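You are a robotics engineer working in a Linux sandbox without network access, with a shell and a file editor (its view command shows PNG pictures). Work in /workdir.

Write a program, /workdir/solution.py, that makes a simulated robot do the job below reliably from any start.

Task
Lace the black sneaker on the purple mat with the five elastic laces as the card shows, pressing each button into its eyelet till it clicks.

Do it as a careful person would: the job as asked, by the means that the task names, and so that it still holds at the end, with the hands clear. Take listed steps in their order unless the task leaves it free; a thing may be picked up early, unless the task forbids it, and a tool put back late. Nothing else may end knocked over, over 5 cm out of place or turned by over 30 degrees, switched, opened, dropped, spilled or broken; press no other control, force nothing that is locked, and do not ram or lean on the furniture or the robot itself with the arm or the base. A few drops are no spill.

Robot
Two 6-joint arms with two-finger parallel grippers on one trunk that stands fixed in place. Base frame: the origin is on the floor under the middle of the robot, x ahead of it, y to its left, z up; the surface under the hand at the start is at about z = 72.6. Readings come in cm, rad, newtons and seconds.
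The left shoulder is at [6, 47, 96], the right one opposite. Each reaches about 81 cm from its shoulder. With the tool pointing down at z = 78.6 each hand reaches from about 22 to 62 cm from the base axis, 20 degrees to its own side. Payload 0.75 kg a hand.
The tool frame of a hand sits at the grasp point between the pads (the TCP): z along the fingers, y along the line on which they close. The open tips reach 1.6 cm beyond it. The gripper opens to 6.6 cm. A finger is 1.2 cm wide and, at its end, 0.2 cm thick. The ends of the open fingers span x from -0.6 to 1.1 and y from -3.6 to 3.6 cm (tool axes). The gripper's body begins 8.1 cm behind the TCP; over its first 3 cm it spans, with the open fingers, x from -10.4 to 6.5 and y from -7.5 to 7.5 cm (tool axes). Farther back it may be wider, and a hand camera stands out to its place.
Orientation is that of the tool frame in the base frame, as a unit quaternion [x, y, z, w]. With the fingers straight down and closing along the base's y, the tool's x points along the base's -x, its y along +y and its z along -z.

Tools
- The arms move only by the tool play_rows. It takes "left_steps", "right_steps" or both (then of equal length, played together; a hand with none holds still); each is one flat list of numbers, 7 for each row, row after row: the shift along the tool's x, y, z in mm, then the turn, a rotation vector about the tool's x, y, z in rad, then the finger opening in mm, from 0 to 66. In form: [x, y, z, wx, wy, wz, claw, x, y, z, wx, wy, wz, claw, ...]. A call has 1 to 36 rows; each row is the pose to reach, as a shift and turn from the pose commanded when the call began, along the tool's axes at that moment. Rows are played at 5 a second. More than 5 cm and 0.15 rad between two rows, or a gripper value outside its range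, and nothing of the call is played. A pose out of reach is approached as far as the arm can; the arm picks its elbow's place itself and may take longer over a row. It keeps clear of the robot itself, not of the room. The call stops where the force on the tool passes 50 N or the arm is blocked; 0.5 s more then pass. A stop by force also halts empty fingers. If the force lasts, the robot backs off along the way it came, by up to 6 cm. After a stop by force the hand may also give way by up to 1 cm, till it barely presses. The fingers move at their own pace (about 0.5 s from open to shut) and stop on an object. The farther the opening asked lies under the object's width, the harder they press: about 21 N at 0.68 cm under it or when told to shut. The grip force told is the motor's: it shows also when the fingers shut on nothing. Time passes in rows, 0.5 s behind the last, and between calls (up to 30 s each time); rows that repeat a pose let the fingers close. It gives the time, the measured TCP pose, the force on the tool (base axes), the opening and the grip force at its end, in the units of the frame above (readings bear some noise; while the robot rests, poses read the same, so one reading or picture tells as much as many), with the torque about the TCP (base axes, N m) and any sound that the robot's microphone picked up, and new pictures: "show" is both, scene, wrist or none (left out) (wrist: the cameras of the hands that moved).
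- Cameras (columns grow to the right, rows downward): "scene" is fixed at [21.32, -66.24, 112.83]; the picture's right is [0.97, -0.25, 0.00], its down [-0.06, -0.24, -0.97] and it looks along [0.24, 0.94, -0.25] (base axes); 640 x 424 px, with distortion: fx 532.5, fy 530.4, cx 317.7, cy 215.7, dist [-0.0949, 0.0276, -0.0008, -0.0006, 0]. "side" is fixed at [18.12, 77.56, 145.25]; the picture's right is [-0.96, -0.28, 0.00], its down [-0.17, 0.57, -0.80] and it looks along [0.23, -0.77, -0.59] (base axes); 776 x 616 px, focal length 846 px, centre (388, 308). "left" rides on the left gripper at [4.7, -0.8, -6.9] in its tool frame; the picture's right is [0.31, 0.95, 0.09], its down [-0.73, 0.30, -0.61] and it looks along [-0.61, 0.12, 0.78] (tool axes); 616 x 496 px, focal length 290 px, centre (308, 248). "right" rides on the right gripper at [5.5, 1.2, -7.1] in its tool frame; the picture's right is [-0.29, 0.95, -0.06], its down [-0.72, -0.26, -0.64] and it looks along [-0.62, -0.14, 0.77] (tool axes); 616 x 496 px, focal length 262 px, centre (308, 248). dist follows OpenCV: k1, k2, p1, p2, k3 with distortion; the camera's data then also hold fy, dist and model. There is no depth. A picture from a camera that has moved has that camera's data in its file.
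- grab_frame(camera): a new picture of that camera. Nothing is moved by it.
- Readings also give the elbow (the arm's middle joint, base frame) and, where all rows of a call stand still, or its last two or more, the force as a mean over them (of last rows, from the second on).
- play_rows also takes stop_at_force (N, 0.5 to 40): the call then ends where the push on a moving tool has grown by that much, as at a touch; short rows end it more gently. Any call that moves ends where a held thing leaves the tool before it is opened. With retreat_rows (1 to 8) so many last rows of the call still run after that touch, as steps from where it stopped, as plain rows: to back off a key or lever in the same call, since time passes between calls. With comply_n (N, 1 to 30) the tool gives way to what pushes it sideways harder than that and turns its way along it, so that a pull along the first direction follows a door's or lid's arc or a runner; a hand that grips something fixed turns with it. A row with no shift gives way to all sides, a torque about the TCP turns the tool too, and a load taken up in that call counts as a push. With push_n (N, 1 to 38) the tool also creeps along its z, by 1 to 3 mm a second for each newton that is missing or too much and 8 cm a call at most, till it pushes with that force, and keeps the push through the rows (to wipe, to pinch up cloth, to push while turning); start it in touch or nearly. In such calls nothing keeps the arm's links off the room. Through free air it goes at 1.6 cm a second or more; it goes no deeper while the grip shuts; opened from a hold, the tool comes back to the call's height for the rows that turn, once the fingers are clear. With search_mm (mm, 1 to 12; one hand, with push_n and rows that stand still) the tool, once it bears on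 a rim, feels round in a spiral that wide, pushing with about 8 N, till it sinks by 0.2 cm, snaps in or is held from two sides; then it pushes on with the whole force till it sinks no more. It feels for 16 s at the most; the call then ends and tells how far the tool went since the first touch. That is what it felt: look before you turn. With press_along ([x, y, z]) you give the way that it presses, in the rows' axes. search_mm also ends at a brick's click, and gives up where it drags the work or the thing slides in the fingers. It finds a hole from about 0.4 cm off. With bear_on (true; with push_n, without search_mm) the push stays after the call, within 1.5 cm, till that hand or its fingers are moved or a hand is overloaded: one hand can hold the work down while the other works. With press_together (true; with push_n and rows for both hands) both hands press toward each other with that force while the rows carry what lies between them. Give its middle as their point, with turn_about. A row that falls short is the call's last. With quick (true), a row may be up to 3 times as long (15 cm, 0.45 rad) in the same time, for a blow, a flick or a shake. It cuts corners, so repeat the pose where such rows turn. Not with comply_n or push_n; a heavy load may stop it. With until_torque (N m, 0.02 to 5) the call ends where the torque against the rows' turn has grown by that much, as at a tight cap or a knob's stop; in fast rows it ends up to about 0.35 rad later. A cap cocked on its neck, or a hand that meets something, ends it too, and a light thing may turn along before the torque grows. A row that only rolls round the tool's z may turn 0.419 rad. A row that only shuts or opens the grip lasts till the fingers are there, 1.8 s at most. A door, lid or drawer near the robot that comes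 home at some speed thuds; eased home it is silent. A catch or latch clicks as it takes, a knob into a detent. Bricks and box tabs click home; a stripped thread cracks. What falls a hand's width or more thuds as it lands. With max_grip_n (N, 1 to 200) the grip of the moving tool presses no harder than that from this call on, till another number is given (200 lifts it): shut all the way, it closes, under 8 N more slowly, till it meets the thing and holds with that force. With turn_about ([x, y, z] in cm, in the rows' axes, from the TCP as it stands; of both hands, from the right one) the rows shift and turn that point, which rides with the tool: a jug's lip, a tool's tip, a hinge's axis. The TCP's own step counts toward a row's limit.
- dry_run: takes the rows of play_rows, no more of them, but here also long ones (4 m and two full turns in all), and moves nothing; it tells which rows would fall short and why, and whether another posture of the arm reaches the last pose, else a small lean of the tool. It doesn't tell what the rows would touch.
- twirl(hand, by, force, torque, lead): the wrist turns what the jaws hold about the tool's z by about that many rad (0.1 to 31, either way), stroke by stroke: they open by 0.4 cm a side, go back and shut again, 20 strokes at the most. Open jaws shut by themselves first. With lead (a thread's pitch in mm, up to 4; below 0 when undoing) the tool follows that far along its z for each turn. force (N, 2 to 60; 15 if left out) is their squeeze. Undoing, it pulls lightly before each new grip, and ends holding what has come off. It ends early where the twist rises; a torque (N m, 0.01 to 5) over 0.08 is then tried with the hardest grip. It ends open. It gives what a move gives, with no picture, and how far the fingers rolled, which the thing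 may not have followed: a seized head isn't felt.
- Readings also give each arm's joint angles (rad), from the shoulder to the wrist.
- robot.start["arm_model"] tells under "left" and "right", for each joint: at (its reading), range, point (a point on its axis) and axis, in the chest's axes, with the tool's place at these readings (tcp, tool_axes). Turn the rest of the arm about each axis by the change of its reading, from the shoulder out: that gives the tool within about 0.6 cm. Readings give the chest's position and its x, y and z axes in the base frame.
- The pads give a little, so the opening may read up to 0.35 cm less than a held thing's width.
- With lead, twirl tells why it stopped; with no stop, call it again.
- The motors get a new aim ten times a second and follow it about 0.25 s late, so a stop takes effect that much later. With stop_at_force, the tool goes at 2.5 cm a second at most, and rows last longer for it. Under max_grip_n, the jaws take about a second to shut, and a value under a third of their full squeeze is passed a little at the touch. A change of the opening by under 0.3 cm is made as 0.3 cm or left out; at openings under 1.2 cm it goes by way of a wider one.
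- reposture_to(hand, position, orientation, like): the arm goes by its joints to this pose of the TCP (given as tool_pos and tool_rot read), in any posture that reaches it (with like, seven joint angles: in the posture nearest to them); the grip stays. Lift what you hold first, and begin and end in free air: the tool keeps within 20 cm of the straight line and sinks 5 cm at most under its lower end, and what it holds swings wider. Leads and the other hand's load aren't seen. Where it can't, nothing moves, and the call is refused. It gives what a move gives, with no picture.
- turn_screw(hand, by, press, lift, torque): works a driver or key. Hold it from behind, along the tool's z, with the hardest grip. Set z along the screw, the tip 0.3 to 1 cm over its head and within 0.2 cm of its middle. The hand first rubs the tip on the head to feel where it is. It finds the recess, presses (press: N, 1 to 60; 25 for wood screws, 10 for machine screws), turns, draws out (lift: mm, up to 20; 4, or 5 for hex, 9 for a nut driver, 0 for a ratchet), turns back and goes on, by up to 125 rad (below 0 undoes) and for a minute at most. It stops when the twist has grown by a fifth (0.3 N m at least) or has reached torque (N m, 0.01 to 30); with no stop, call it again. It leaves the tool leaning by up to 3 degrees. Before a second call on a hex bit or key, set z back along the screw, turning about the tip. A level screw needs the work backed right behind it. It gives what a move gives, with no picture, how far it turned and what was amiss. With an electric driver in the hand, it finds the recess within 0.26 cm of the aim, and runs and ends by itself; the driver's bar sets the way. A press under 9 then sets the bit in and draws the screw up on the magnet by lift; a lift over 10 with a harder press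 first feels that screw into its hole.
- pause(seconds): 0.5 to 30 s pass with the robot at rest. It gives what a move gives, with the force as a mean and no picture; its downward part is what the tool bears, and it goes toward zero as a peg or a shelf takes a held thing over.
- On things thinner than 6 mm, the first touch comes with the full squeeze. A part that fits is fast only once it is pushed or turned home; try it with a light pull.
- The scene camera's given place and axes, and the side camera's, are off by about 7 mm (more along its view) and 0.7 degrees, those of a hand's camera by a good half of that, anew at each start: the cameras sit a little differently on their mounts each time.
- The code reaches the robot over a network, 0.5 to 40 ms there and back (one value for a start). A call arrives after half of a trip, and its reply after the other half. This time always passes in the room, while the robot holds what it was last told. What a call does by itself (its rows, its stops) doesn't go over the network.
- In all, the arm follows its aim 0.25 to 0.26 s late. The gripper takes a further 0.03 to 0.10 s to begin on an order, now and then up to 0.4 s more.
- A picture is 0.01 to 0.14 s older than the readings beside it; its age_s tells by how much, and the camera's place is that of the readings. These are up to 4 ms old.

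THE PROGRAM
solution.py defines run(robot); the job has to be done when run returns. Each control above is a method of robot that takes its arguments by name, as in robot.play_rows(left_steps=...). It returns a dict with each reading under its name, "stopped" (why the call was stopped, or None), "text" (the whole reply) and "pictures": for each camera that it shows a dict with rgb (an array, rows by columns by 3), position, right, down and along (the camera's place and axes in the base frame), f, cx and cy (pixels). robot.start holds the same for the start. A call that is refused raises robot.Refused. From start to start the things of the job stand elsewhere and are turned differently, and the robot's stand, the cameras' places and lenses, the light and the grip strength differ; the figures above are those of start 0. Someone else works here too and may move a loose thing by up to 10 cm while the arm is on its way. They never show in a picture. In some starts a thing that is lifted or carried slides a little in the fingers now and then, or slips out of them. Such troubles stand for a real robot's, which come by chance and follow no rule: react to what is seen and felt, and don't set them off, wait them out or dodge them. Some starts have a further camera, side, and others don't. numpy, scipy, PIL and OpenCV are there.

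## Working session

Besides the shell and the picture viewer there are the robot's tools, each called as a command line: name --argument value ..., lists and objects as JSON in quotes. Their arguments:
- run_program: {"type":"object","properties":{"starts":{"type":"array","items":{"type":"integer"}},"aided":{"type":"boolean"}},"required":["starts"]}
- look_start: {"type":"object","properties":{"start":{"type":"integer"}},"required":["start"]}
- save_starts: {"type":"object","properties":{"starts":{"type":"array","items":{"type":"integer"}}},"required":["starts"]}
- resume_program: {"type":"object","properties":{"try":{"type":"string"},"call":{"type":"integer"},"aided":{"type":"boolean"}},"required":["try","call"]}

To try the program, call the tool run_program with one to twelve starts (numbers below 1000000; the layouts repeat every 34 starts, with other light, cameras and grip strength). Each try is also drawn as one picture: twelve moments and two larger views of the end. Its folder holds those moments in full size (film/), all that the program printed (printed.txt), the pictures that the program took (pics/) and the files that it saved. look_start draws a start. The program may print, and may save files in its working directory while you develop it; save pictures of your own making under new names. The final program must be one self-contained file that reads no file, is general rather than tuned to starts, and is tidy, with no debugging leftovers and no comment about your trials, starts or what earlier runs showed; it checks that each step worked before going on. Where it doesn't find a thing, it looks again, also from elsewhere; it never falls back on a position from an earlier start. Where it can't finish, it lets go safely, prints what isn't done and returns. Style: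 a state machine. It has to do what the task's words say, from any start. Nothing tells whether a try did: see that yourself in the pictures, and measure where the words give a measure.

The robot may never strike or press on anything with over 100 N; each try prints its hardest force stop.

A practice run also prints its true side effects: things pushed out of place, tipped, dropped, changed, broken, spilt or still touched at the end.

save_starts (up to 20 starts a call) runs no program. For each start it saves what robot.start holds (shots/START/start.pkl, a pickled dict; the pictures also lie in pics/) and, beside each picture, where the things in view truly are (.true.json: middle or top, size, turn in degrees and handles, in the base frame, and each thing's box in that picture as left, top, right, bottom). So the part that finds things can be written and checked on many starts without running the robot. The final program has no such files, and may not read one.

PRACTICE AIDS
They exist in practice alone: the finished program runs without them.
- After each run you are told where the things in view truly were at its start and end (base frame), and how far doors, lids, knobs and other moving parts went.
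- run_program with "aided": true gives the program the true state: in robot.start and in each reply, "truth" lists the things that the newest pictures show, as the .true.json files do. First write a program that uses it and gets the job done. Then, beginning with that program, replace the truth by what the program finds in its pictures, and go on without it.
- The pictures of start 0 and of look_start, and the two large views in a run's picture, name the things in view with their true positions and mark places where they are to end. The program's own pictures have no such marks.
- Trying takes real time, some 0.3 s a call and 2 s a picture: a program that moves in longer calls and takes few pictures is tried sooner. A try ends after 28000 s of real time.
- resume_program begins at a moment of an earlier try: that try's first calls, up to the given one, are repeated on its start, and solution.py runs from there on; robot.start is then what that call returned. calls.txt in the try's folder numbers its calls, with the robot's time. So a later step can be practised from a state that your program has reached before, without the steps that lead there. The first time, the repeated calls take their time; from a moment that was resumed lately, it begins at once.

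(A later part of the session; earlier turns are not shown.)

```bash
cd /workdir && wc -l src/* tools/* && cat tools/mk.sh && cat src/10_geometry.py src/20_arm.py
```

```text
    93 src/10_geometry.py
   315 src/20_arm.py
   236 src/30_vision.py
   274 src/40_find.py
   145 src/50_postures.py
   616 src/60_job.py
    87 tools/ba.py
    63 tools/base.py
     3 tools/d.sh
    13 tools/data.py
    63 tools/dbg.py
    18 tools/det0.py
    18 tools/drift.py
    27 tools/e1.py
    24 tools/e2.py
    26 tools/e3.py
    36 tools/e4.py
    11 tools/e5.py
    35 tools/e6.py
    14 tools/e7.py
    52 tools/e8.py
    13 tools/e9.py
     9 tools/ed.py
    85 tools/fing.py
    12 tools/hs.py
    26 tools/kin.py
    27 tools/lag.py
     5 tools/lib.py
     3 tools/mk.sh
    93 tools/mock.py
    16 tools/mont.py
    22 tools/overview.py
    21 tools/plot.py
    12 tools/pr.py
    29 tools/reach.py
     4 tools/resume.py
    35 tools/rings.py
    37 tools/show.py
    13 tools/st.py
    12 tools/t1.py
     5 tools/t2.py
     7 tools/t3.py
    10 tools/t4.py
     7 tools/t5.py
    20 tools/t6.py
     5 tools/t7.py
    10 tools/t8.py
     9 tools/t_cal.py
    13 tools/t_click.py
    23 tools/t_col.py
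    15 tools/t_find.py
    40 tools/t_hang.py
    31 tools/t_held.py
    20 tools/t_path.py
    28 tools/t_pick.py
    14 tools/t_plan.py
     8 tools/t_shoe.py
     9 tools/tr.py
     8 tools/tt.py
    13 tools/v.py
     1 tools/x0.py
    11 tools/x1.py
    10 tools/x2.py
     2 tools/x3.py
  2962 total
#!/bin/bash
# build an experiment: sources + debugging aids + the experiment file
cd /workdir; cat src/[1-9]*.py tools/dbg.py $1 > solution.py; python3 -c "import ast;ast.parse(open('solution.py').read())"
import copy
import itertools

import cv2
import numpy as np
from scipy.ndimage import map_coordinates
from scipy.spatial.transform import Rotation

UP = np.array([0.0, 0.0, 1.0])


# ---------------------------------------------------------------- geometry (cm, rad)

def unit(v):
    v = np.asarray(v, float)
    return v / np.linalg.norm(v, axis=-1, keepdims=True)


def spin(vector):
    return Rotation.from_rotvec(vector).as_matrix()


def spin_of(matrix):
    return Rotation.from_matrix(matrix).as_rotvec()


def about_z(angle):
    c, s = np.cos(angle), np.sin(angle)
    return np.array([[c, -s, 0], [s, c, 0], [0, 0, 1.0]])


def about_y(angle):
    c, s = np.cos(angle), np.sin(angle)
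    return np.array([[c, 0, s], [0, 1.0, 0], [-s, 0, c]])


def frame(axes=None, origin=(0, 0, 0)):
    pose = np.eye(4)
    if axes is not None:
        pose[:3, :3] = axes
    pose[:3, 3] = origin
    return pose


def axes_along(z, x_near=None):
    """Axes whose z is given and whose x lies as near as it can to x_near."""
    z = unit(z)
    x = np.eye(3)[np.argmin(abs(z))] if x_near is None else np.asarray(x_near, float)
    x = unit(x - z * (x @ z))
    return np.column_stack([x, np.cross(z, x), z])


def inverse(pose):
    return frame(pose[:3, :3].T, -pose[:3, :3].T @ pose[:3, 3])


def carry(pose, points):
    return np.asarray(points, float) @ pose[:3, :3].T + pose[:3, 3]


def carry_all(poses, points):
    return points @ poses[:, :3, :3].transpose(0, 2, 1) + poses[:, None, :3, 3]


def shifted(pose, shift):
    return frame(pose[:3, :3], pose[:3, 3] + shift)


def between(a, b, part):
    turn = spin(part * spin_of(a[:3, :3].T @ b[:3, :3]))
    return frame(a[:3, :3] @ turn, a[:3, 3] + part * (b[:3, 3] - a[:3, 3]))


def offset(a, b):
    """Shift and turn that lead from pose a to pose b, in the outer axes."""
    return np.r_[b[:3, 3] - a[:3, 3], spin_of(b[:3, :3] @ a[:3, :3].T)]


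def angle_between(a, b):
    return np.arccos(np.clip(unit(a) @ unit(b), -1, 1))


def turn_onto(a, b):
    """The smallest turn that takes direction a to direction b."""
    axis = np.cross(unit(a), unit(b))
    return spin(axis / max(np.linalg.norm(axis), 1e-9) * angle_between(a, b))


def heading(azimuth, tilt):
    """A direction that leans by tilt from straight down, toward azimuth."""
    return np.array([np.sin(tilt) * np.cos(azimuth), np.sin(tilt) * np.sin(azimuth), -np.cos(tilt)])


# ---------------------------------------------------------------- the arms

UPPER_ARM, ELBOW_BEND, FOREARM, HAND = 30.585, 0.1960, 30.0, 19.97
DECK_EDGE = np.array([19.0, 0.0, 82.0])
JOINT_LOW = np.array([-3.0, -1.78, 0.10, -2.98, -1.78, -2.98])
JOINT_HIGH = np.array([3.0, 1.20, 3.05, 2.98, 2.14, 2.98])
STIFFNESS = np.array([260, 245, 300, 100, 110, 60]) * 100.0
LAG_DOUBT = np.array([1, 8, 4, 2.5, 2, 2, 1.5, 5, 3, 2.5, 3.5, 1]) / 1000

# In the tool frame: where the fingertips hold a thing, their leading corner, and balls (x, y, z, radius) that cover the shut hand.
NIP, CORNER = np.array([0.33, 0.0, 1.24]), np.array([0.8, 0.0, 1.48])
BALLS = np.array([[0.4, 0, 0.7, 1.2], [0.2, 0, -1.5, 2.0], [0, 1.3, -4, 2.0], [0, -1.3, -4, 2.0], [0, 2.6, -6.8, 2.4],
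                  [0, -2.6, -6.8, 2.4], [1.2, 3.5, -9.3, 2.6], [1.2, -3.5, -9.3, 2.6], [-1.2, 3.5, -9.3, 2.6],
                  [-1.2, -3.5, -9.3, 2.6], [0, 0, -10, 3.5], [0, 0, -14, 3.5], [0, 0, -19, 4.0], [-8.6, 0, -11.7, 3.1],
                  [-5, 0, -12, 2.5], [5.6, 0, -8.2, 2.0]])


class Chain:
    """Kinematics of one arm. Its six joints are counted so that both arms turn the same way."""

    def __init__(self, shoulder, mirrored):
        self.shoulder = np.array(shoulder, float)
        self.signs = np.array([-1, 1, 1, -1, 1, -1]) if mirrored else np.ones(6)

    def from_reading(self, angles):
        return np.delete(np.array(angles, float), 2) * self.signs

    def to_reading(self, q):
        return [float(a) for a in np.insert(q * self.signs, 2, 0.0)]

    def forward(self, q):
        waist = about_z(q[0])
        fore = waist @ about_y(q[1] + q[2])
        wrist = self.shoulder + UPPER_ARM * (waist @ about_y(q[1] + ELBOW_BEND))[:, 2] + FOREARM * fore[:, 2]
        axes = fore @ about_z(q[3]) @ about_y(q[4]) @ about_z(q[5])
        return frame(axes, wrist + HAND * axes[:, 2])

    def jacobian(self, q):
        here = self.forward(q)
        return np.column_stack([offset(here, self.forward(q + 1e-5 * e)) / 1e-5 for e in np.eye(6)])

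    def place_wrist(self, wrist):
        """The first three joints for a place of the wrist; None beyond reach."""
        w = wrist - self.shoulder
        cosine = (w @ w - UPPER_ARM ** 2 - FOREARM ** 2) / (2 * UPPER_ARM * FOREARM)
        if abs(cosine) > 1:
            return None
        fold = np.arccos(cosine)
        lean = np.arctan2(np.hypot(w[0], w[1]), w[2]) - np.arctan2(FOREARM * np.sin(fold), UPPER_ARM + FOREARM * cosine)
        return np.array([np.arctan2(w[1], w[0]), lean - ELBOW_BEND, fold + ELBOW_BEND])

    def postures(self, pose):
        """The joint angles within their ranges that give this pose."""
        arm = self.place_wrist(pose[:3, 3] - HAND * pose[:3, 2])
        if arm is None:
            return []
        m = (about_z(arm[0]) @ about_y(arm[1] + arm[2])).T @ pose[:3, :3]
        found = []
        for s in (1, -1):
            q = np.r_[arm, np.arctan2(s * m[1, 2], s * m[0, 2]), s * np.arccos(np.clip(m[2, 2], -1, 1)),
                      np.arctan2(s * m[2, 1], -s * m[2, 0])]
            if np.all(q > JOINT_LOW) and np.all(q < JOINT_HIGH):
                found.append(q)
        return found

    def follow(self, q, pose, point=(0, 0, 0), stiff=0.3):
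        """Joints near q that put a point of the tool where it is in pose, and its axes about so."""
        grip = frame(None, point)
        weight = np.array([1, 1, 1, 6, 6, 6.0])
        start = q
        for _ in range(8):
            here = self.forward(q)
            jac = self.jacobian(q)
            jac[:3] += np.cross(jac[3:].T, here[:3, :3] @ np.asarray(point, float)).T
            a = np.vstack([weight[:, None] * jac, stiff * np.eye(6)])
            b = np.r_[weight * offset(here @ grip, pose @ grip), stiff * (start - q)]
            step = np.linalg.lstsq(a, b, rcond=None)[0]
            q = np.clip(q + step * min(1.0, 0.3 / max(abs(step).max(), 1e-9)), JOINT_LOW, JOINT_HIGH)
            if abs(step).max() < 2e-4:
                break
        return q


class Hand:
    """What is known of one arm: its readings, its last command, its camera and its load."""

    def __init__(self, name, start):
        self.name, self.side = name, 1 if name == 'left' else -1
        shoulder = np.array(start['chest position']) + start['arm_model'][name]['point'][1]
        self.chain = Chain(shoulder, name == 'left')
        self.read(start)
        self.command, self.way = self.pose, np.zeros(6)
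        self.opening = min(6.6, self.gap)
        self.lag_fix, self.lag_doubt = np.zeros(12), np.diag(LAG_DOUBT ** 2)
        self.camera_fix = np.eye(4)
        self.view = None
        self.held, self.sightings = None, []
        self.shoe = None

    def read(self, reply):
        name = self.name
        if name + '_tool_pos' in reply:
            self.pose = frame(Rotation.from_quat(reply[name + '_tool_rot']).as_matrix(), reply[name + '_tool_pos'])
            self.q = self.chain.from_reading(reply[name + '_joint angles'])
            self.gap = reply[name + '_finger_gap']
            self.force = np.array(reply[name + '_contact_force'])

    def holds(self):
        return self.opening == 0 and 0.5 < self.gap < 1.5

    def lag(self, q, way):
        """How far each joint rests behind its command; way is from -1 (it falls) to 1 (it rises)."""
        load = np.sin(q[1] + ELBOW_BEND) + 0.6 * np.sin(q[1] + q[2])
        middle = np.array([0, -0.005 - 0.03 * max(load - 1, -0.15), 0.001, 0, 0, 0])
        half = np.array([0.0025, 0.004 + 0.012 * load, 0.008, 0.0035, 0.0045, 0.002])
        return middle + self.lag_fix[:6] + way * (half + self.lag_fix[6:])

    def commands(self, path):
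        """The joint commands that make the arm go along path in spite of its friction."""
        steps = np.diff([self.q, *path], axis=0)
        ways = np.clip(steps / 0.002, -1, 1)
        return [q + self.lag(q, way) for q, way in zip(path, ways)], ways[-1]

    def jacobian_at(self, point):
        jac = self.chain.jacobian(self.q)
        jac[:3] += np.cross(jac[3:].T, self.pose[:3, :3] @ np.asarray(point, float)).T
        return jac

    def step(self, shift, point, turn=(0, 0, 0)):
        """The joint step for a small shift of a point of the tool, mostly by the joints that stick least."""
        weight = np.array([1, 1, 1, 3, 3, 3.0])
        a = np.vstack([weight[:, None] * self.jacobian_at(point), np.diag([2, 3, 3, 1, 1, 1.0])])
        return np.linalg.lstsq(a, np.r_[weight * np.r_[shift, turn], np.zeros(6)], rcond=None)[0]

    def wrist_step(self, shift, point, free):
        """The step of the wrist alone that gives a point of the tool this shift, and any shift along free."""
        roll, pitch, _ = np.linalg.lstsq(np.column_stack([self.jacobian_at(point)[:3, 3:5], 10 * unit(free)]), shift, rcond=0.1)[0]
        return np.array([0, 0, 0, roll, pitch, -roll * np.cos(self.q[4])])

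    def flex(self, force, point):
        """How far the commands must lie beyond the joints for a point of the tool to press with this force."""
        return self.jacobian_at(point)[:3].T @ force / STIFFNESS

    def learn_lag(self, before, goal, way):
        """After a free move, fit the lag to what the joints did (a Kalman filter)."""
        change = min(1.0, 0.02 + 1.2 * np.linalg.norm((goal - before)[1:3]) + 0.3 * np.linalg.norm((goal - before)[3:]))
        self.lag_doubt += change * (0.5 * np.diag(LAG_DOUBT ** 2) - 0.5 * self.lag_doubt)
        jac = self.chain.jacobian(self.q)
        moved = abs(self.q - before) > 0.0025
        driven = moved | (abs(way) == 1)
        effect = jac @ np.hstack([np.diag(driven * 1.0), np.diag(way * driven)])
        noise = np.diag([0.035 ** 2] * 3 + [0.004 ** 2] * 3) + (jac * np.where(driven, 0, 0.0015 ** 2)) @ jac.T
        gain = self.lag_doubt @ effect.T @ np.linalg.inv(effect @ self.lag_doubt @ effect.T + noise)
        self.lag_fix += gain @ jac @ np.clip(goal - self.q, -0.02, 0.02)
        self.lag_doubt -= gain @ effect @ self.lag_doubt


class Setback(Exception):
    """A step did not end as planned."""


class Rig:
    """Both arms, moved along paths of joint angles."""

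    def __init__(self, robot):
        self.robot = robot
        self.left, self.right = Hand('left', robot.start), Hand('right', robot.start)
        self.hands = (self.left, self.right)
        self.clicked = False
        self.take(robot.start)

    def other(self, hand):
        return self.right if hand is self.left else self.left

    def take(self, reply):
        self.clicked |= any(word in str(reply.get('heard')) for word in ('snap', 'click'))
        for hand in self.hands:
            hand.read(reply)
            picture = (reply.get('pictures') or {}).get(hand.name)
            if picture is not None:
                hand.view = View(picture, hand)
        return reply

    def look(self, hand):
        self.take(self.robot.grab_frame(camera=hand.name))
        return hand.view

    def play(self, poses, look):
        """One call: commanded poses, row by row, for each hand in poses."""
        steps, before = {}, {hand: hand.q for hand in poses}
        for hand, rows in poses.items():
            rows = [inverse(hand.command) @ pose for pose in rows]
            steps[hand.name + '_steps'] = [float(x) for p in rows for x in (*10 * p[:3, 3], *spin_of(p[:3, :3]), 10 * hand.opening)]
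        reply = self.take(self.robot.play_rows(**steps, show='wrist' if look else 'none'))
        for hand, rows in poses.items():
            way = np.sign(hand.q - before[hand])
            short = reply['stopped'] or f'{hand.name} hand out of reach' in reply['text']
            hand.command = hand.chain.forward(hand.q + hand.lag(hand.q, way)) if short else rows[-1]
        if reply['stopped']:
            raise Setback(f'a move was stopped ({reply["stopped"]})')
        for hand, rows in poses.items():
            if np.linalg.norm(offset(hand.command, rows[-1]) * [1, 1, 1, 10, 10, 10]) > 3:
                raise Setback(f'the {hand.name} hand does not get to its place')

    def reposture(self, hand, q):
        """Go to a posture from any other, also with the wrist bent the wrong way."""
        pose = hand.chain.forward(q)
        self.take(self.robot.reposture_to(hand=hand.name, position=pose[:3, 3].tolist(), like=hand.chain.to_reading(q),
                                          orientation=Rotation.from_matrix(pose[:3, :3]).as_quat().tolist()))
        hand.command = pose

    def send(self, commands, rest=1, look=False):
        """Play equally long lists of joint commands, cut into rows and calls that are short enough."""
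        rows = {hand: [hand.command, *map(hand.chain.forward, commands[hand])] for hand in commands}
        fine = {hand: [] for hand in rows}
        for k in range(len(next(iter(commands.values())))):
            gaps = np.array([offset(r[k], r[k + 1]) for r in rows.values()])
            parts = 1 + int(max(np.linalg.norm(gaps[:, :3], axis=1).max() / 4.5, np.linalg.norm(gaps[:, 3:], axis=1).max() / 0.14))
            for hand, r in rows.items():
                fine[hand] += [between(r[k], r[k + 1], (i + 1) / parts) for i in range(parts)]
        for r in fine.values():
            r += [r[-1]] * rest
        count = len(next(iter(fine.values())))
        for first in range(0, count, 36):
            self.play({hand: r[first:first + 36] for hand, r in fine.items()}, look and first + 36 >= count)

    def move(self, paths, free=True, **options):
        """Take the hands along their paths, which are equally long. free: they touch nothing."""
        before, commands = {hand: hand.q for hand in paths}, {}
        for hand, path in paths.items():
            commands[hand], hand.way = hand.commands(path)
        self.send(commands, **options)
        for hand, path in paths.items():
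            if free:
                hand.learn_lag(before[hand], path[-1], hand.way)

    def go(self, hand, *poses, pace=2.0, **options):
        """Go along straight lines through poses, pace cm a row."""
        q, here, path = hand.q, hand.pose, []
        for pose in poses:
            gap = offset(here, pose)
            count = 1 + int(max(np.linalg.norm(gap[:3]) / pace, np.linalg.norm(gap[3:]) / 0.1))
            for k in range(count):
                q = hand.chain.follow(q, between(here, pose, (k + 1) / count), NIP)
                path.append(q)
            here = pose
        self.move({hand: path}, **options)

    def swing(self, hand, goal, **options):
        """Go to a posture by the joints, with the fingertips on a straight line."""
        self.move({hand: swing_path(hand.chain, hand.q, goal)}, **options)

    def swing_both(self, goals, **options):
        """Both hands go to their postures; the distance between their fingertips changes evenly."""
        count = max(rows_for(hand.chain, hand.q, goals[hand]) for hand in self.hands)
        part = np.linspace(0, 1, count + 1)[1:, None]
        (a0, a1), (b0, b1) = [(nip_of(hand.chain, hand.q), nip_of(hand.chain, goals[hand])) for hand in self.hands]
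        middle = ((1 - part) * (a0 + b0) + part * (a1 + b1)) / 2
        span = (1 - part) * np.linalg.norm(a0 - b0) + part * np.linalg.norm(a1 - b1)
        half = span / 2 * unit((1 - part) * unit(a0 - b0) + part * unit(a1 - b1))
        self.move({hand: swing_path(hand.chain, hand.q, goals[hand], track)
                   for hand, track in zip(self.hands, (middle + half, middle - half))}, **options)

    def nudge(self, hand, goal, point=NIP, **options):
        """A short exact move that puts a point of the tool where it is at the tool pose goal."""
        shift = carry(goal, point) - carry(hand.pose, point)
        step = hand.step(shift, point, offset(hand.pose, goal)[3:])
        count = 1 + int(np.linalg.norm(shift) / 0.6)
        self.move({hand: [hand.q + step * (k + 1) / count for k in range(count)]}, **options)

    def bear(self, hand, point, shift, force, aside=(0, 0, 0), sway=0.0):
        """Urge a point of the tool on, so that it presses with this force once it has made that shift, and look.

        Meanwhile the wrist takes the point aside, and sways it across the fingers.
        """
        turn = hand.wrist_step(aside, point, shift)
        hand.way = np.clip((hand.step(0.25 * unit(shift), point) + 2 * turn) / 0.002, -1, 1)
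        command = hand.q + hand.step(shift, point) + turn + hand.lag(hand.q, hand.way) + hand.flex(force, point)
        across = hand.wrist_step(sway * hand.pose[:3, 1], point, shift)
        self.send({hand: [command + part * across for part in ((0, 0, 1, 1, -1, -1, 0.5, 0) if sway else (0,))]}, look=True)

    def grip(self, hand, opening, look=False, lean=0.0, rest=4):
        """Set the fingers, with the joints so little strained that they stay; lean keeps a part of their last strain."""
        hand.opening = opening
        self.move({hand: [hand.q + 0.002 * lean * np.sign(hand.way)]}, rest=rest, look=look, free=False)


def nip_of(chain, q):
    return carry(chain.forward(q), NIP)


def rows_for(chain, start, goal):
    return 1 + int(max(np.linalg.norm(nip_of(chain, goal) - nip_of(chain, start)) / 2.5, abs(goal - start)[3:].sum() / 0.16))


def swing_path(chain, start, goal, track=None):
    """Joints that turn the wrist evenly from start to goal while the fingertips go straight, or along track."""
    if track is None:
        track = np.linspace(nip_of(chain, start), nip_of(chain, goal), rows_for(chain, start, goal) + 1)[1:]
    ease = np.array([1, 1, 1, 0.3, 0.3, 0])
    path = []
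    for k, place in enumerate(track):
        q = start + (k + 1) / len(track) * (goal - start)
        for _ in range(4):
            jac = chain.jacobian(q)[:3] * ease
            q = q + ease * (jac.T @ np.linalg.solve(jac @ jac.T + 2 * np.eye(3), place - nip_of(chain, q)))
            q = np.clip(q, JOINT_LOW, JOINT_HIGH)
        path.append(q)
    return path


def room_between(a, b):
    """The free space between two hands at these tool poses."""
    apart = np.linalg.norm(carry(a, BALLS[:, :3])[:, None] - carry(b, BALLS[:, :3]), axis=-1)
    return (apart - BALLS[:, 3] - BALLS[:, 3, None]).min()
```

```bash
cd /workdir && sed -n 1,420p src/60_job.py
```

```text
# ---------------------------------------------------------------- the job

# The card's pattern as (colour, left eyelet, right eyelet), from the heel down, so that the free eyelets stay in sight.
LACING = [('blue', 4, 8), ('blue', 3, 9), ('orange', 2, 6), ('orange', 1, 7), ('white', 0, 5)]

MEETING = np.array([39.0, 0.0, 113.0])
LEANS = (0.38, 0.5, 0.62)
FORCES = range(2, 35, 4)
WIDE = 6.6
MOST_SETBACKS = 20


class Job:
    """The state machine. Each state is a method that returns the next one."""

    def __init__(self, robot):
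        self.rig = Rig(robot)
        self.left, self.right = self.rig.hands
        self.block, self.colours, self.taken = None, None, []
        self.laced = {}
        self.colour, self.eyelet, self.regrips = None, {}, 0
        self.hand, self.seat, self.rim, self.rise = None, None, 0.0, None
        self.mismatch = {}

    def run(self):
        state, setbacks = self.calibrate, 0
        while state:
            note('STATE', state.__name__)
            try:
                state = state()
            except (Setback, self.rig.robot.Refused) as setback:
                print(f'{state.__name__}: {setback}')
                note('SETBACK', setback)
                setbacks += 1
                state = self.recover if setbacks < MOST_SETBACKS else self.give_up if setbacks < MOST_SETBACKS + 3 else None
        for colour, a, b in LACING:
            if a not in self.laced or b not in self.laced:
                print(f'Not done: the {colour} lace from left eyelet {a + 1} to right eyelet {b - 4}, counted from the toe.')

    # -- states

    def calibrate(self):
        """Find how each camera sits on its hand, from the open fingers in front of light ground."""
        rig, left, right = self.rig, self.left, self.right
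        views = {hand: [hand.view] for hand in rig.hands}
        rig.swing_both({left: lookout(left, [40, 20, 99]), right: lookout(right, [41, 16, 98])}, look=True)
        for hand in rig.hands:
            for place in ([36, 30, 98], [38, 48, 92], [42, 34, 88], None):
                views[hand].append(hand.view)
                hand.camera_fix, support = find_camera_fix(views[hand])
                note('camera', hand.name, carry(inverse(hand.camera_fix), NIP) - NIP, support)
                if support > 0.8 or place is None:
                    break
                rig.swing(hand, stance(hand, place, 0.5, 0.1), look=True)
        return self.survey

    def survey(self):
        """Find the shoe from above."""
        hand = self.right
        self.park(self.left)
        for place in ([41, 16, 98], [38, 6, 100], [38, 26, 100], [47, 12, 100]):
            self.rig.swing(hand, lookout(hand, place), look=True)
            fit = find_shoe(hand.view, frame(None, [place[0] + 2, 10 - place[1], 78]), self.laced, 14, 0.7)
            note('shoe', fit.pose[:3, 3], fit.seen, fit.lead)
            if len(fit.seen) >= 6 and fit.lead > 0.8:
                self.left.shoe = hand.shoe = level(fit.pose)
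                self.park(hand)
                return self.choose
        raise Setback('the shoe is not in sight')

    def choose(self):
        for colour, a, b in LACING:
            if a not in self.laced or b not in self.laced:
                self.colour, self.eyelet, self.regrips = colour, {self.left: a, self.right: b}, 0
                return self.locate_block if self.block is None else self.pick
        return self.inspect

    def locate_block(self):
        """Find the block from above, and which lace lies in which of its slots."""
        hand = self.left
        for place in ([40, 20, 99], [40, 10, 99], [40, 32, 99], [48, 20, 99]):
            self.rig.swing(hand, lookout(hand, place), look=True)
            middle = np.array([place[0] + 3, place[1] - 10, hand.shoe[2, 3] - 3.3])
            pose, score, colours = search_block(hand.view, middle, 22, self.slots(), np.arange(-1.5, 1.55, 0.1))
            colours = self.colours or colours
            fit = fit_block([hand.view], pose, colours, self.taken, [1, 1, 1.5, 0.06, 0.06, 0.1])
            note('block', score, colours, fit.pose[:3, 3], fit.support)
            if len(fit.seen) >= 6 and sorted(colours) == sorted(colour for colour, _, _ in LACING):
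                self.block, self.colours = level(fit.pose), colours
                return self.pick
        raise Setback('the laces are not in sight')

    def pick(self):
        """The left hand takes the lace by its left button and draws it off the block."""
        rig, hand = self.rig, self.left
        slot = next((k for k, c in enumerate(self.colours) if c == self.colour and k not in self.taken), None)
        if slot is None:
            return self.give_up
        button, grip = self.plan_pick(slot)

        def tool(height):
            return self.block @ lifted(button, height) @ inverse(grip)

        hand.opening = WIDE
        heads = [stand(k, colour, end)[:3, 3] for k, colour in enumerate(self.colours) for end in (1, -1)]
        shift = vantage({hand: tool(4)}, carry(self.block, heads))
        rig.swing(hand, posture_near(hand, shifted(tool(4), shift)), look=True)
        self.find_block()
        if miss(hand, shifted(tool(4), shift)) > 3.5:
            return self.pick
        hand.opening = 2.6
        rig.swing(hand, posture_near(hand, tool(3), 0.05), look=True)
        self.track_block(slot, 0.5)
        for height in (1.3, 0.4, 0, 0, 0):
            rig.nudge(hand, tool(height), look=True)
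            self.track_block(slot, 0.25)
            note('pick', height, carry(inverse(tool(0)) @ hand.pose, NIP) - NIP)
            if miss(hand, tool(0)) < 0.17:
                break
        if miss(hand, tool(0)) > 0.4:
            raise Setback('the fingers do not get to the button')
        self.grasp(hand, self.block @ button)
        across, up = -2 * button[1, 3] * self.block[:3, 1], self.block[:3, 2]
        self.taken.append(slot)
        rig.go(hand, *[shifted(hand.pose, a * across + b * up) for a, b in ((0, 1.3), (0.3, 2.8), (0.8, 4.2), (0.8, 7))], pace=1.0)
        return self.offer

    def offer(self):
        """The hand that has the lace holds it up, so that its free button hangs in the other hand's reach."""
        giver = self.holders(1)[0]
        place = carry(giver.pose, NIP)
        if place[2] < 95:
            self.rig.swing(giver, stance(giver, [min(place[0], 45), giver.side * place[1] + 3, 95], 1.0, 0.6))
        self.rig.swing(giver, stance(giver, MEETING + 0.92 * SPAN[self.colour] * UP, 1.1, 0.9, -UP))
        return self.catch

    def catch(self):
        """The free hand takes the hanging button from below."""
        rig, giver = self.rig, self.holders(1)[0]
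        taker = rig.other(giver)
        grip = grip_frame(min(LEANS, key=lambda lean: self.lean_cost(taker, lean)))
        below = carry(giver.pose, NIP) - 0.92 * SPAN[self.colour] * UP
        reach = 1.0 if taker in self.mismatch else 2.8
        button = frame(axes_along(UP, [0.17, taker.side, 0]), below + self.mismatch.pop(taker, 0))

        def tool(distance):
            return button @ inverse(shifted(grip, distance * np.array([0.3, 0, 0.95])))

        taker.opening = WIDE
        rig.swing(taker, posture_near(taker, tool(5), 0.1), look=True)
        taker.opening = 2.4
        for distance in (2.0, 0.7, 0, 0, 0, None):
            fit = fit_hanging(taker.view, self.colour, button, reach)
            note('hang', fit.pose[:3, 3] - button[:3, 3], carry(inverse(taker.pose), fit.pose[:3, 3]) - grip[:3, 3], fit.support)
            if fit.support.max() < 0.6:
                raise Setback('the hanging button is not in sight')
            button, reach = frame(button[:3, :3], fit.pose[:3, 3]), 0.6
            if distance is None or miss(taker, tool(0)) < 0.16:
                break
            rig.nudge(taker, tool(distance), look=True)
        self.grasp(taker, button)
        self.mismatch[taker] = button[:3, 3] - below
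        rig.swing_both({giver: stance(giver, [38, 1.3, 112], 1.1, 0.7), taker: stance(taker, [39, 1.7, 109.3], 2.0, 1.5)})
        rig.swing_both({hand: abreast(hand) for hand in rig.hands})
        return self.carry

    def regrip(self):
        """A hand whose button sits badly lets it hang from the other hand, to take it anew."""
        rig, hand = self.rig, min(self.holders(2), key=lambda hand: well_held(hand.held))
        self.regrips += 1
        rig.swing_both({hand: abreast(hand) for hand in rig.hands})
        hand.held = None
        rig.grip(hand, 2.4)
        self.withdraw(hand)
        return self.offer

    def carry(self):
        """Both hands look at the shoe, then bring the left button over its eyelet."""
        rig, left, right = self.rig, *self.holders(2)
        retreats = [[-3, 0, 5], [-2, 6, 8], [-2, -6, 8], [4, 0, 8], [0, 0, 2], [0, 0, 12]]
        retreat = np.zeros(3)
        for _ in range(8):
            tools = self.plan_hover()
            shift = vantage(tools, carry(left.shoe, EYELETS))
            rig.swing_both({hand: posture_near(hand, shifted(tool, shift + retreat), 0.1) for hand, tool in tools.items()}, look=True)
            if all([self.identify_shoe(hand) for hand in rig.hands]):
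                if max(miss(hand, shifted(tool, shift)) for hand, tool in self.plan_hover().items()) < 3.5:
                    break
                retreat = np.zeros(3)
            else:
                retreat = retreats[0]
                retreats = retreats[1:] + retreats[:1]
        else:
            raise Setback('the eyelets are not in sight')
        if self.regrips < 3 and not all(well_held(hand.held) for hand in rig.hands):
            return self.regrip
        tools = {hand: inverse(hand.shoe) @ tool for hand, tool in self.plan_hover().items()}
        for part in (0.4, 0):
            rig.swing_both({hand: posture_near(hand, shifted(hand.shoe @ tool, part * shift), 0.05) for hand, tool in tools.items()}, look=True)
            for hand in rig.hands:
                self.follow_shoe(hand)
        note('carry', shift, left.q, right.q, room_between(left.pose, right.pose))
        self.hand = left
        return self.press

    def turn_in(self):
        """The hand with the second button turns it over its eyelet."""
        rig, hand = self.rig, self.holders(1)[0]
        self.hand, self.seat = hand, seat_for(hand, hand.held, hand.shoe, self.eyelet[hand], self.laced)[1]
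        for part in (0.5, 1):
            path = swing_path(hand.chain, hand.q, posture_near(hand, hand.shoe @ lifted(self.seat, 2.6) @ inverse(hand.held), 0.05))
            rig.move({hand: path[:1 + int(part * len(path))]}, look=True)
            self.follow_shoe(hand)
        return self.press

    def press(self):
        """Set the stud into the eyelet and push till it clicks; where it meets the rim, try beside."""
        rig, hand, planned = self.rig, self.hand, self.hand.held
        misses, lead, halfway = [], np.zeros(2), 0
        rig.clicked, self.rim = False, 0.0
        for _ in range(9):
            aim = likeliest_hole(misses)
            self.hover(aim + lead)
            if abs(lean_of(hand.held) - lean_of(planned)) > 0.17 or jut(hand.held) < min(0, jut(planned) - 0.2):
                raise Setback('the button has shifted in the fingers')
            tip = self.push_home(aim, lead)
            deep = tip[2] > 0.3 and np.linalg.norm(tip[:2] - aim) < 0.27
            halfway += deep
            if not rig.clicked and (halfway > 2 or not self.comes_free()):
                if not deep:
                    self.push_home(self.stud_end()[:2], sure=True)
                if not rig.clicked:
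                    return self.stamp
            if rig.clicked:
                note('CLICK', self.eyelet[hand], len(misses))
                return self.let_go
            if not deep:
                rim = np.clip(tip[2], -0.2, 0.2) * (abs(tip[2]) < 0.3)
                misses.append(tip[:2] - rim * self.slope())
                lead = np.clip(lead + 0.5 * np.clip(aim - tip[:2], -0.25, 0.25), -0.25, 0.25)
                self.rim += rim / (len(misses) + 1)
        raise Setback('the stud does not find its eyelet')

    def stamp(self):
        """A button that sticks half way in its eyelet is pressed home with the two fingertips on its top."""
        rig, hand, k = self.rig, self.hand, self.eyelet[self.hand]
        if self.rise is None:
            self.rise = np.clip(STUD_LENGTH - self.stud_end()[2], 0.15, 0.45)
            self.release(hand)

        def axes():
            return (hand.shoe @ seat(k))[:3, :3]

        def corner():
            return carry(inverse(hand.shoe @ seat(k)) @ hand.pose, CORNER)

        top = np.array([0, 0, -HEAD_HALF - self.rise])
        for height, opening in ((1.1, hand.opening), (1.1, 0.35), *[(0.45, 0.35)] * 5):
            hand.opening = opening
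            rig.nudge(hand, shifted(hand.pose, axes() @ (top - corner() - height * UP)), CORNER, rest=3, look=True)
            top = self.sight_top(top, False)
            note('over', corner() - top, top)
            if height < 1 and np.linalg.norm((top - corner())[:2]) < 0.12 and (top - corner())[2] < 0.6:
                break
        for _ in range(3):
            if (top - corner())[2] > 0.25:
                rig.nudge(hand, shifted(hand.pose, axes() @ np.r_[(top - corner())[:2], 0.2]), CORNER, look=True, free=False)
                top = self.sight_top(top)
        urge = np.zeros(2)
        for force in (2, 4, 8, 14, 20, 24, 28, 30, 32, 34, 36):
            urge = np.clip((top - corner())[:2] if force == 2 else 0.6 * urge - top[:2], -0.35, 0.35)
            rig.bear(hand, CORNER, axes() @ np.r_[0.3 * urge, 0.1], force * steep(axes()[:, 2]), axes()[:, :2] @ (0.7 * urge), 0.3 * (force > 20))
            self.rise = np.clip(-HEAD_HALF - corner()[2], 0.1, 0.55)
            top = self.sight_top(top)
            note(f'stamp{force}', top + HEAD_HALF * UP, hand.force, corner() - top, truth_near(hand))
            if rig.clicked:
                note('CLICK', k, 'stamp')
                return self.let_go
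            if np.linalg.norm(top - corner()) > 0.5 or np.linalg.norm(hand.force) > 44:
                break
        raise Setback('the button does not click')

    def let_go(self):
        rig, hand = self.rig, self.hand
        self.laced[self.eyelet[hand]], self.rise = self.colour, None
        self.release(hand)
        clear = shifted(hand.pose, -2.5 * (hand.shoe @ seat(self.eyelet[hand]))[:3, 2])
        rig.go(hand, clear, clear @ frame(None, [0, 0, -6]), pace=1.2)
        self.park(hand)
        return self.choose if rig.other(hand).held is None else self.turn_in

    def inspect(self):
        """Look whether all buttons sit in the shoe."""
        hand, seen = self.right, set()
        middle = carry(hand.shoe, EYELETS.mean(axis=0))
        for shift in ([-1, 0, 10], [-5, 3, 9], [-5, -3, 9]):
            hand.opening = WIDE
            self.rig.swing(hand, posture_near(hand, pointing(middle + shift, 0, 0.1, [-1, 0, 0])), look=True)
            seen |= set(find_shoe(hand.view, hand.shoe, self.laced, 4, 0.2).seen)
            note('inspect', seen)
            if seen >= set(self.laced):
                break
        unseen = sorted(set(self.laced) - seen)
        print('All ten buttons have clicked' + (f'; those in eyelets {unseen} could not be made out.' if unseen else ' and are seen in their eyelets.'))
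        return self.finish

    def finish(self):
        for hand in self.rig.hands:
            self.park(hand)

    def recover(self):
        """Get clear, and go on from what the hands hold."""
        rig = self.rig
        if self.rise is not None:
            return self.let_go if rig.clicked else self.stamp
        for hand in rig.hands:
            if hand.held is None or not hand.holds():
                hand.held = None
                rig.grip(hand, max(hand.opening, 2.0))
                self.withdraw(hand)
        holders = [hand for hand in rig.hands if hand.held is not None]
        seated = [k for k in self.eyelet.values() if k in self.laced]
        for hand in holders:
            rig.go(hand, shifted(hand.pose, UP))
        if self.left.shoe is None:
            return self.survey
        if len(holders) == 2:
            return self.carry
        if holders:
            return self.turn_in if seated else self.offer
        if len(self.laced) == 2 * len(self.taken):
            self.block = None
            return self.choose
        return self.give_up

    def give_up(self):
        """Lay down a lace that is still free, beside the shoe, and let go."""
        rig = self.rig
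        fast = self.rise is not None or set(self.eyelet.values()) & set(self.laced)
        for hand in sorted(rig.hands, key=Hand.holds):
            if hand.holds() and not fast and not rig.other(hand).holds():
                for ahead, height in ((0, 12), (0, 1), (-4, -3.5)):
                    place = carry(level(hand.shoe), [ahead, 7.5 * hand.side, height])
                    rig.swing(hand, stance(hand, place * [1, hand.side, 1], 1.3, 0.6))
            hand.held = None
            rig.grip(hand, max(hand.opening, 2.0))
            self.withdraw(hand)

    # -- moves

    def park(self, hand):
        hand.opening, rest = WIDE, stance(hand, [35, 24, 100], 0.8, 0.4)
        if hand.q[4] < 0.1:
            self.rig.reposture(hand, rest)
        self.rig.swing(hand, rest)

    def withdraw(self, hand):
        back = hand.pose @ frame(None, [0, 0, -5])
        self.rig.go(hand, back, shifted(back, max(0, 90 - back[2, 3]) * UP))
        self.park(hand)

    def holders(self, count):
        """The hands that have a button, which must be so many."""
        hands = [hand for hand in self.rig.hands if hand.held is not None and hand.holds()]
        if len(hands) != count:
            raise Setback('a button has left the fingers')
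        return hands

    def grasp(self, hand, button):
        """Shut the fingers on the button at this pose."""
        self.rig.grip(hand, 0.0, look=True)
        if not hand.holds():
            raise Setback('the fingers have missed the button')
        hand.held, hand.sightings = squared(inverse(hand.pose) @ button), []
        note('grasped', hand.name, hand.gap, hand.held[:3, 3], np.degrees(spin_of(hand.held[:3, :3])))
        self.track_held(hand)
        hand.sightings = []

    def release(self, hand):
        """Ease off the push without any pull at the button, and open."""
        self.rig.grip(hand, 0.0, lean=0.7, rest=1)
        if hand.held is not None:
            hand.held = None
            self.rig.grip(hand, 2.0, lean=0.5)

    def slope(self):
        """How far the line of sight to the stud's end runs across the eyelet for each cm of depth."""
        hand = self.hand
        eye = carry(inverse(seat(self.eyelet[hand])) @ self.seat @ inverse(hand.held), hand.view.in_hand().eye) - STUD_END
        return 0.85 * eye[:2] / eye[2]

    def hover(self, aim):
        """Bring the stud close over a place of the eyelet's face, on the line of sight, where it meets that place at whatever distance."""
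        rig, hand, slope = self.rig, self.hand, self.slope()
        for side, depth in ((aim - 0.5 * slope, -0.85), (aim - 0.4 * slope, -0.4)):
            shift = (hand.shoe @ seat(self.eyelet[hand]))[:3, :3] @ np.r_[side, depth - STUD_LENGTH]
            rig.nudge(hand, shifted(hand.shoe @ self.seat @ inverse(hand.held), shift), carry(hand.held, STUD_END), look=True)
            self.track_held(hand)
            tip = self.sight_stud(False)
        axes, point, urge = (hand.shoe @ seat(self.eyelet[hand]))[:3, :3], carry(hand.held, STUD_END), 0
        for step in range(7):
            error = aim + tip[2] * slope - tip[:2]
            if tip[2] < -0.3:
                rig.nudge(hand, shifted(hand.pose, axes @ (np.r_[aim - 0.17 * slope, -0.17] - tip)), point, look=True)
            elif tip[2] < 0.15 and np.linalg.norm(error) > 0.07 + 0.015 * step:
                urge = 0.6 * urge + error
                rig.move({hand: [hand.q + hand.wrist_step(axes[:, :2] @ urge, point, axes @ np.r_[slope, 1])]}, look=True, free=False)
            else:
                break
            tip = self.sight_stud()
            note('touch', tip[:2] - tip[2] * slope, tip, aim)
            if np.linalg.norm(tip[:2]) > 1.3:
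                raise Setback('the stud does not come over its eyelet')

    def push_home(self, aim, lead=0, sure=False):
        """Push ever harder till the button clicks, slides in the fingers or, unless it is sure to be in the hole, does not sink.

        lead: how far beside the aim to steer at first. Gives where the stud's end has got.
        """
        rig, hand = self.rig, self.hand
```

```bash
cd /workdir && sed -n 420,620p src/60_job.py
```

```text
        rig, hand = self.rig, self.hand
        axes, axis = (hand.shoe @ seat(self.eyelet[hand]))[:3, :3], (hand.pose @ hand.held)[:3, 2]
        tip, held, slide = self.stud_end(), hand.held, 0.0
        depths, juts = [], [jut(held)]
        for force in FORCES:
            entering = force < 8 and tip[2] < 0.15
            aside = np.clip(aim + entering * lead - tip[:2], -0.15, 0.15) * [1, 1 if entering else 0.3]
            rig.bear(hand, carry(hand.held, STUD_END), 0.1 * axis, force * steep(axis), axes[:, :2] @ aside, 0.15 * entering)
            tip, (fit, sight) = self.sight_stud(), fit_held([hand.view], self.colour, held, 0.5, 0)
            held = fit if sight > 0.3 else held
            juts.append(jut(held))
            slide = np.median(juts[:4]) - juts[-1]
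            note(f'push{force}', tip, hand.force, jut(held), sight)
            tip[2] -= slide * (slide > 0.06)
            depths.append(tip[2])
            inside = sure or force > 6 and tip[2] > 0.35
            astray = np.linalg.norm(tip[:2] - aim) > (0.4 if inside else 0.3 if force < 6 else 0.22) or tip[2] > STUD_LENGTH + 0.4
            blocked = force >= 14 and not inside and tip[2] < 0.27 and tip[2] - depths[1] < 0.02 * len(depths)
            if rig.clicked or astray or blocked or slide > (0.16 if inside else 0.1) or np.linalg.norm(hand.force) > 43:
                break
        hand.held, hand.sightings = held if slide > 0.06 else hand.held, []
        return tip

    def comes_free(self):
        """Lift gently: whether the stud leaves the shoe, as it does from the rim, or sticks in its eyelet."""
        hand = self.hand
        depth = self.sight_stud(False)[2]
        for force in (1, 2.5, 4, 5):
            self.rig.bear(hand, carry(hand.held, STUD_END), 0.25 * UP, force * UP)
            rise = depth - self.sight_stud(False)[2]
            note('lift', force, rise, hand.force)
            if rise > 0.35:
                self.track_held(hand)
                return True
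        return False

    # -- plans

    def lean_cost(self, hand, lean):
        """How ill a button that leans so in the fingers suits the hand's eyelet."""
        try:
            return seat_for(hand, grip_frame(lean), hand.shoe, self.eyelet[hand], self.laced)[0] + ((lean - LEANS[0]) / 0.15) ** 2
        except Setback:
            return 100 - lean

    def plan_pick(self, slot):
        """The button's pose in the block's frame, turned as the hand best takes it, and its pose in the fingers."""
        hand, choices = self.left, []
        for lean in LEANS:
            grip, later = grip_frame(lean), self.lean_cost(hand, lean)
            for yaw in np.arange(0, 2 * np.pi, 0.2):
                button = stand(slot, self.colour, 1) @ frame(about_z(yaw))
                tool = self.block @ lifted(button, 1.0) @ inverse(grip)
                away = angle_between((self.block @ button)[:2, 0], (hand.chain.shoulder - tool[:3, 3])[:2])
                choices.append((later + away ** 2 + (self.block @ button)[0, 0], tool, (button, grip)))
        return best_posture(hand, choices)[2]

    def plan_hover(self):
        """The tool poses with the left button over its eyelet and the right one waiting beside."""
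        left, right = self.rig.hands
        self.seat = seat_for(left, left.held, left.shoe, self.eyelet[left], self.laced)[1]
        wait = waiting_pose(right, self.eyelet[right], self.colour, self.seat @ inverse(left.held), self.seat)
        return {left: left.shoe @ lifted(self.seat, 2.2) @ inverse(left.held), right: right.shoe @ wait}

    # -- looks

    def slots(self):
        if self.colours is None:
            return [list(SPAN)] * len(SLOTS)
        return [[None if k in self.taken else colour] for k, colour in enumerate(self.colours)]

    def find_block(self):
        view = self.left.view
        pose = search_block(view, self.block[:3, 3], 5, self.slots(), azimuth_of(self.block) + np.arange(-0.2, 0.21, 0.1))[0]
        fits = [fit_block([view], guess, self.colours, self.taken, [1, 1, 1.5, 0.06, 0.06, 0.1]) for guess in (pose, self.block)]
        fit = max(fits, key=lambda f: f.support.sum())
        note('find block', fit.pose[:3, 3] - self.block[:3, 3], np.degrees(spin_of(fit.pose[:3, :3])), fit.support)
        if len(fit.seen) < 4:
            raise Setback('the block is not where it was')
        self.block = fit.pose

    def track_block(self, slot, loose):
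        fit = fit_block([self.left.view], self.block, self.colours, self.taken, [loose + 0.05] * 3 + [0.015, 0.015, 0.02])
        note('  block', fit.pose[:3, 3] - self.block[:3, 3], fit.support)
        if (slot, 1) not in fit.seen and len(fit.seen) < 2:
            raise Setback('the button is not where it was')
        self.block = fit.pose

    def screened(self, hand):
        """The hand's picture, told what hides the shoe in it: its own button and the other hand."""
        other = self.rig.other(hand)
        middles = carry(inverse(hand.pose) @ other.pose, BALLS[:, :3])
        hand.view.screens = list(zip(middles, 0.8 * BALLS[:, 3]))
        if hand.held is not None:
            hand.view.screens += [(carry(hand.held, [0, 0, z]), radius) for z, radius in ((0, 0.82), (1.1, 0.27))]
        if self.rise is not None:
            standing = hand.shoe @ lifted(seat(self.eyelet[self.hand]), self.rise - 0.2)
            hand.view.screens.append(((inverse(hand.pose) @ standing)[:3, 3], 1.05))
        return hand.view

    def identify_shoe(self, hand):
        """Whether the hand's picture shows beyond doubt which eyelet is which."""
        self.track_held(hand)
        for reach, turn in ((4, 0.2), (13, 0.6)):
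            fit = find_shoe(self.screened(hand), level(hand.shoe), self.laced, reach, turn)
            note('identify', hand.name, reach, offset(hand.shoe, fit.pose), fit.seen, fit.missed, fit.score, fit.lead)
            if len(fit.seen) >= 4 and fit.score > 1.2 and fit.lead > 0.9:
                other = self.rig.other(hand)
                hand.shoe = fit.pose
                if shoe_gap(hand.shoe, other.shoe) > 4:
                    other.shoe = hand.shoe
                return True
        return False

    def follow_shoe(self, hand):
        """Find the shoe again after a move of some centimetres."""
        self.track_held(hand)
        fit = find_shoe(self.screened(hand), hand.shoe, self.laced, 1.4, 0)
        note('follow', hand.name, offset(hand.shoe @ seat(self.eyelet[hand]), fit.pose @ seat(self.eyelet[hand])), fit.seen, fit.missed, fit.score, fit.lead)
        if not fit.seen or len(fit.missed) > len(fit.seen):
            raise Setback('the shoe is not where it was')
        hand.shoe = fit.pose

    def track_shoe(self, sliding):
        """Follow the shoe through a short move of the pressing hand. sliding: the shoe keeps its height."""
        hand, k = self.hand, self.eyelet[self.hand]
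        sigma = [0.2, 0.2, 0.005, 0.001, 0.001, 0.015] if sliding else [0.2] * 3 + [0.015] * 3
        fit = fit_shoe([self.screened(hand)], hand.shoe, self.laced, sigma, 0.2)
        if len(fit.missed) > len(fit.seen):
            fit = find_shoe(hand.view, hand.shoe, self.laced, 1.4, 0)
        note('  shoe', hand.name, offset(hand.shoe @ seat(k), fit.pose @ seat(k)), fit.seen, fit.missed)
        if fit.seen:
            hand.shoe = fit.pose
        elif k in fit.missed and not self.rig.clicked:
            raise Setback('the eyelet is not where it was')

    def sight_stud(self, sliding=True):
        if not self.hand.holds() and not self.rig.clicked:
            raise Setback('the button has left the fingers')
        self.track_shoe(sliding)
        return self.stud_end()

    def sight_top(self, last, sliding=True):
        """Where the top of a button that sticks in its eyelet is, in the frame of its seat."""
        hand, k = self.hand, self.eyelet[self.hand]
        self.track_shoe(sliding)
        button, sight = fit_standing(hand.view.bare(), self.colour, hand.shoe @ lifted(seat(k), self.rise))
        note('  standing', sight)
        if sight < 0.5 and k in fit_shoe([hand.view.bare()], hand.shoe, self.laced, [0.05] * 3 + [0.005] * 3, 0).seen:
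            self.rise = None
            raise Setback('the button has come out of its eyelet')
        return carry(inverse(hand.shoe @ seat(k)) @ button, [0, 0, -HEAD_HALF]) if sight > 0.4 else last

    def stud_end(self):
        """Where the stud's end is: beside the middle of its eyelet, and how deep under the rim."""
        hand = self.hand
        tip = carry(inverse(hand.shoe @ seat(self.eyelet[hand])) @ hand.pose @ hand.held, STUD_END) - [0, 0, HEAD_HALF]
        return tip - self.rim * np.r_[self.slope(), 1]

    def track_held(self, hand):
        """Follow the button in the fingers by its last pictures."""
        hand.sightings = hand.sightings[-2:] + [hand.view]
        held, sight = fit_held(hand.sightings, self.colour, hand.held, 0.5, 0.4 * (len(hand.sightings) > 1))
        note('  held', hand.name, hand.gap, held[:3, 3], np.degrees(spin_of(held[:3, :3]))[1], carry(held, STUD_END), sight)
        if sight > 0.25:
            hand.held = held


def lookout(hand, place):
    """A posture from which the hand's camera looks down and inward."""
    return stance(hand, place, 1.57, 0.15, [0, 1, 0])


def abreast(hand):
    """The posture in which both hands hold a lace between them."""
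    return stance(hand, [37, 2.2, 103], 1.35, 0.7)


def miss(hand, tool):
    return np.linalg.norm(carry(tool, NIP) - carry(hand.pose, NIP))


def azimuth_of(pose):
    return np.arctan2(pose[1, 0], pose[0, 0])


def level(pose):
    return frame(about_z(azimuth_of(pose)), pose[:3, 3])


def squared(held):
    """The pose that a button takes when the pads shut on it."""
    return frame(about_y(lean_of(held)), held[:3, 3] * [1, 0, 1])


def run(robot):
    Job(robot).run()
```

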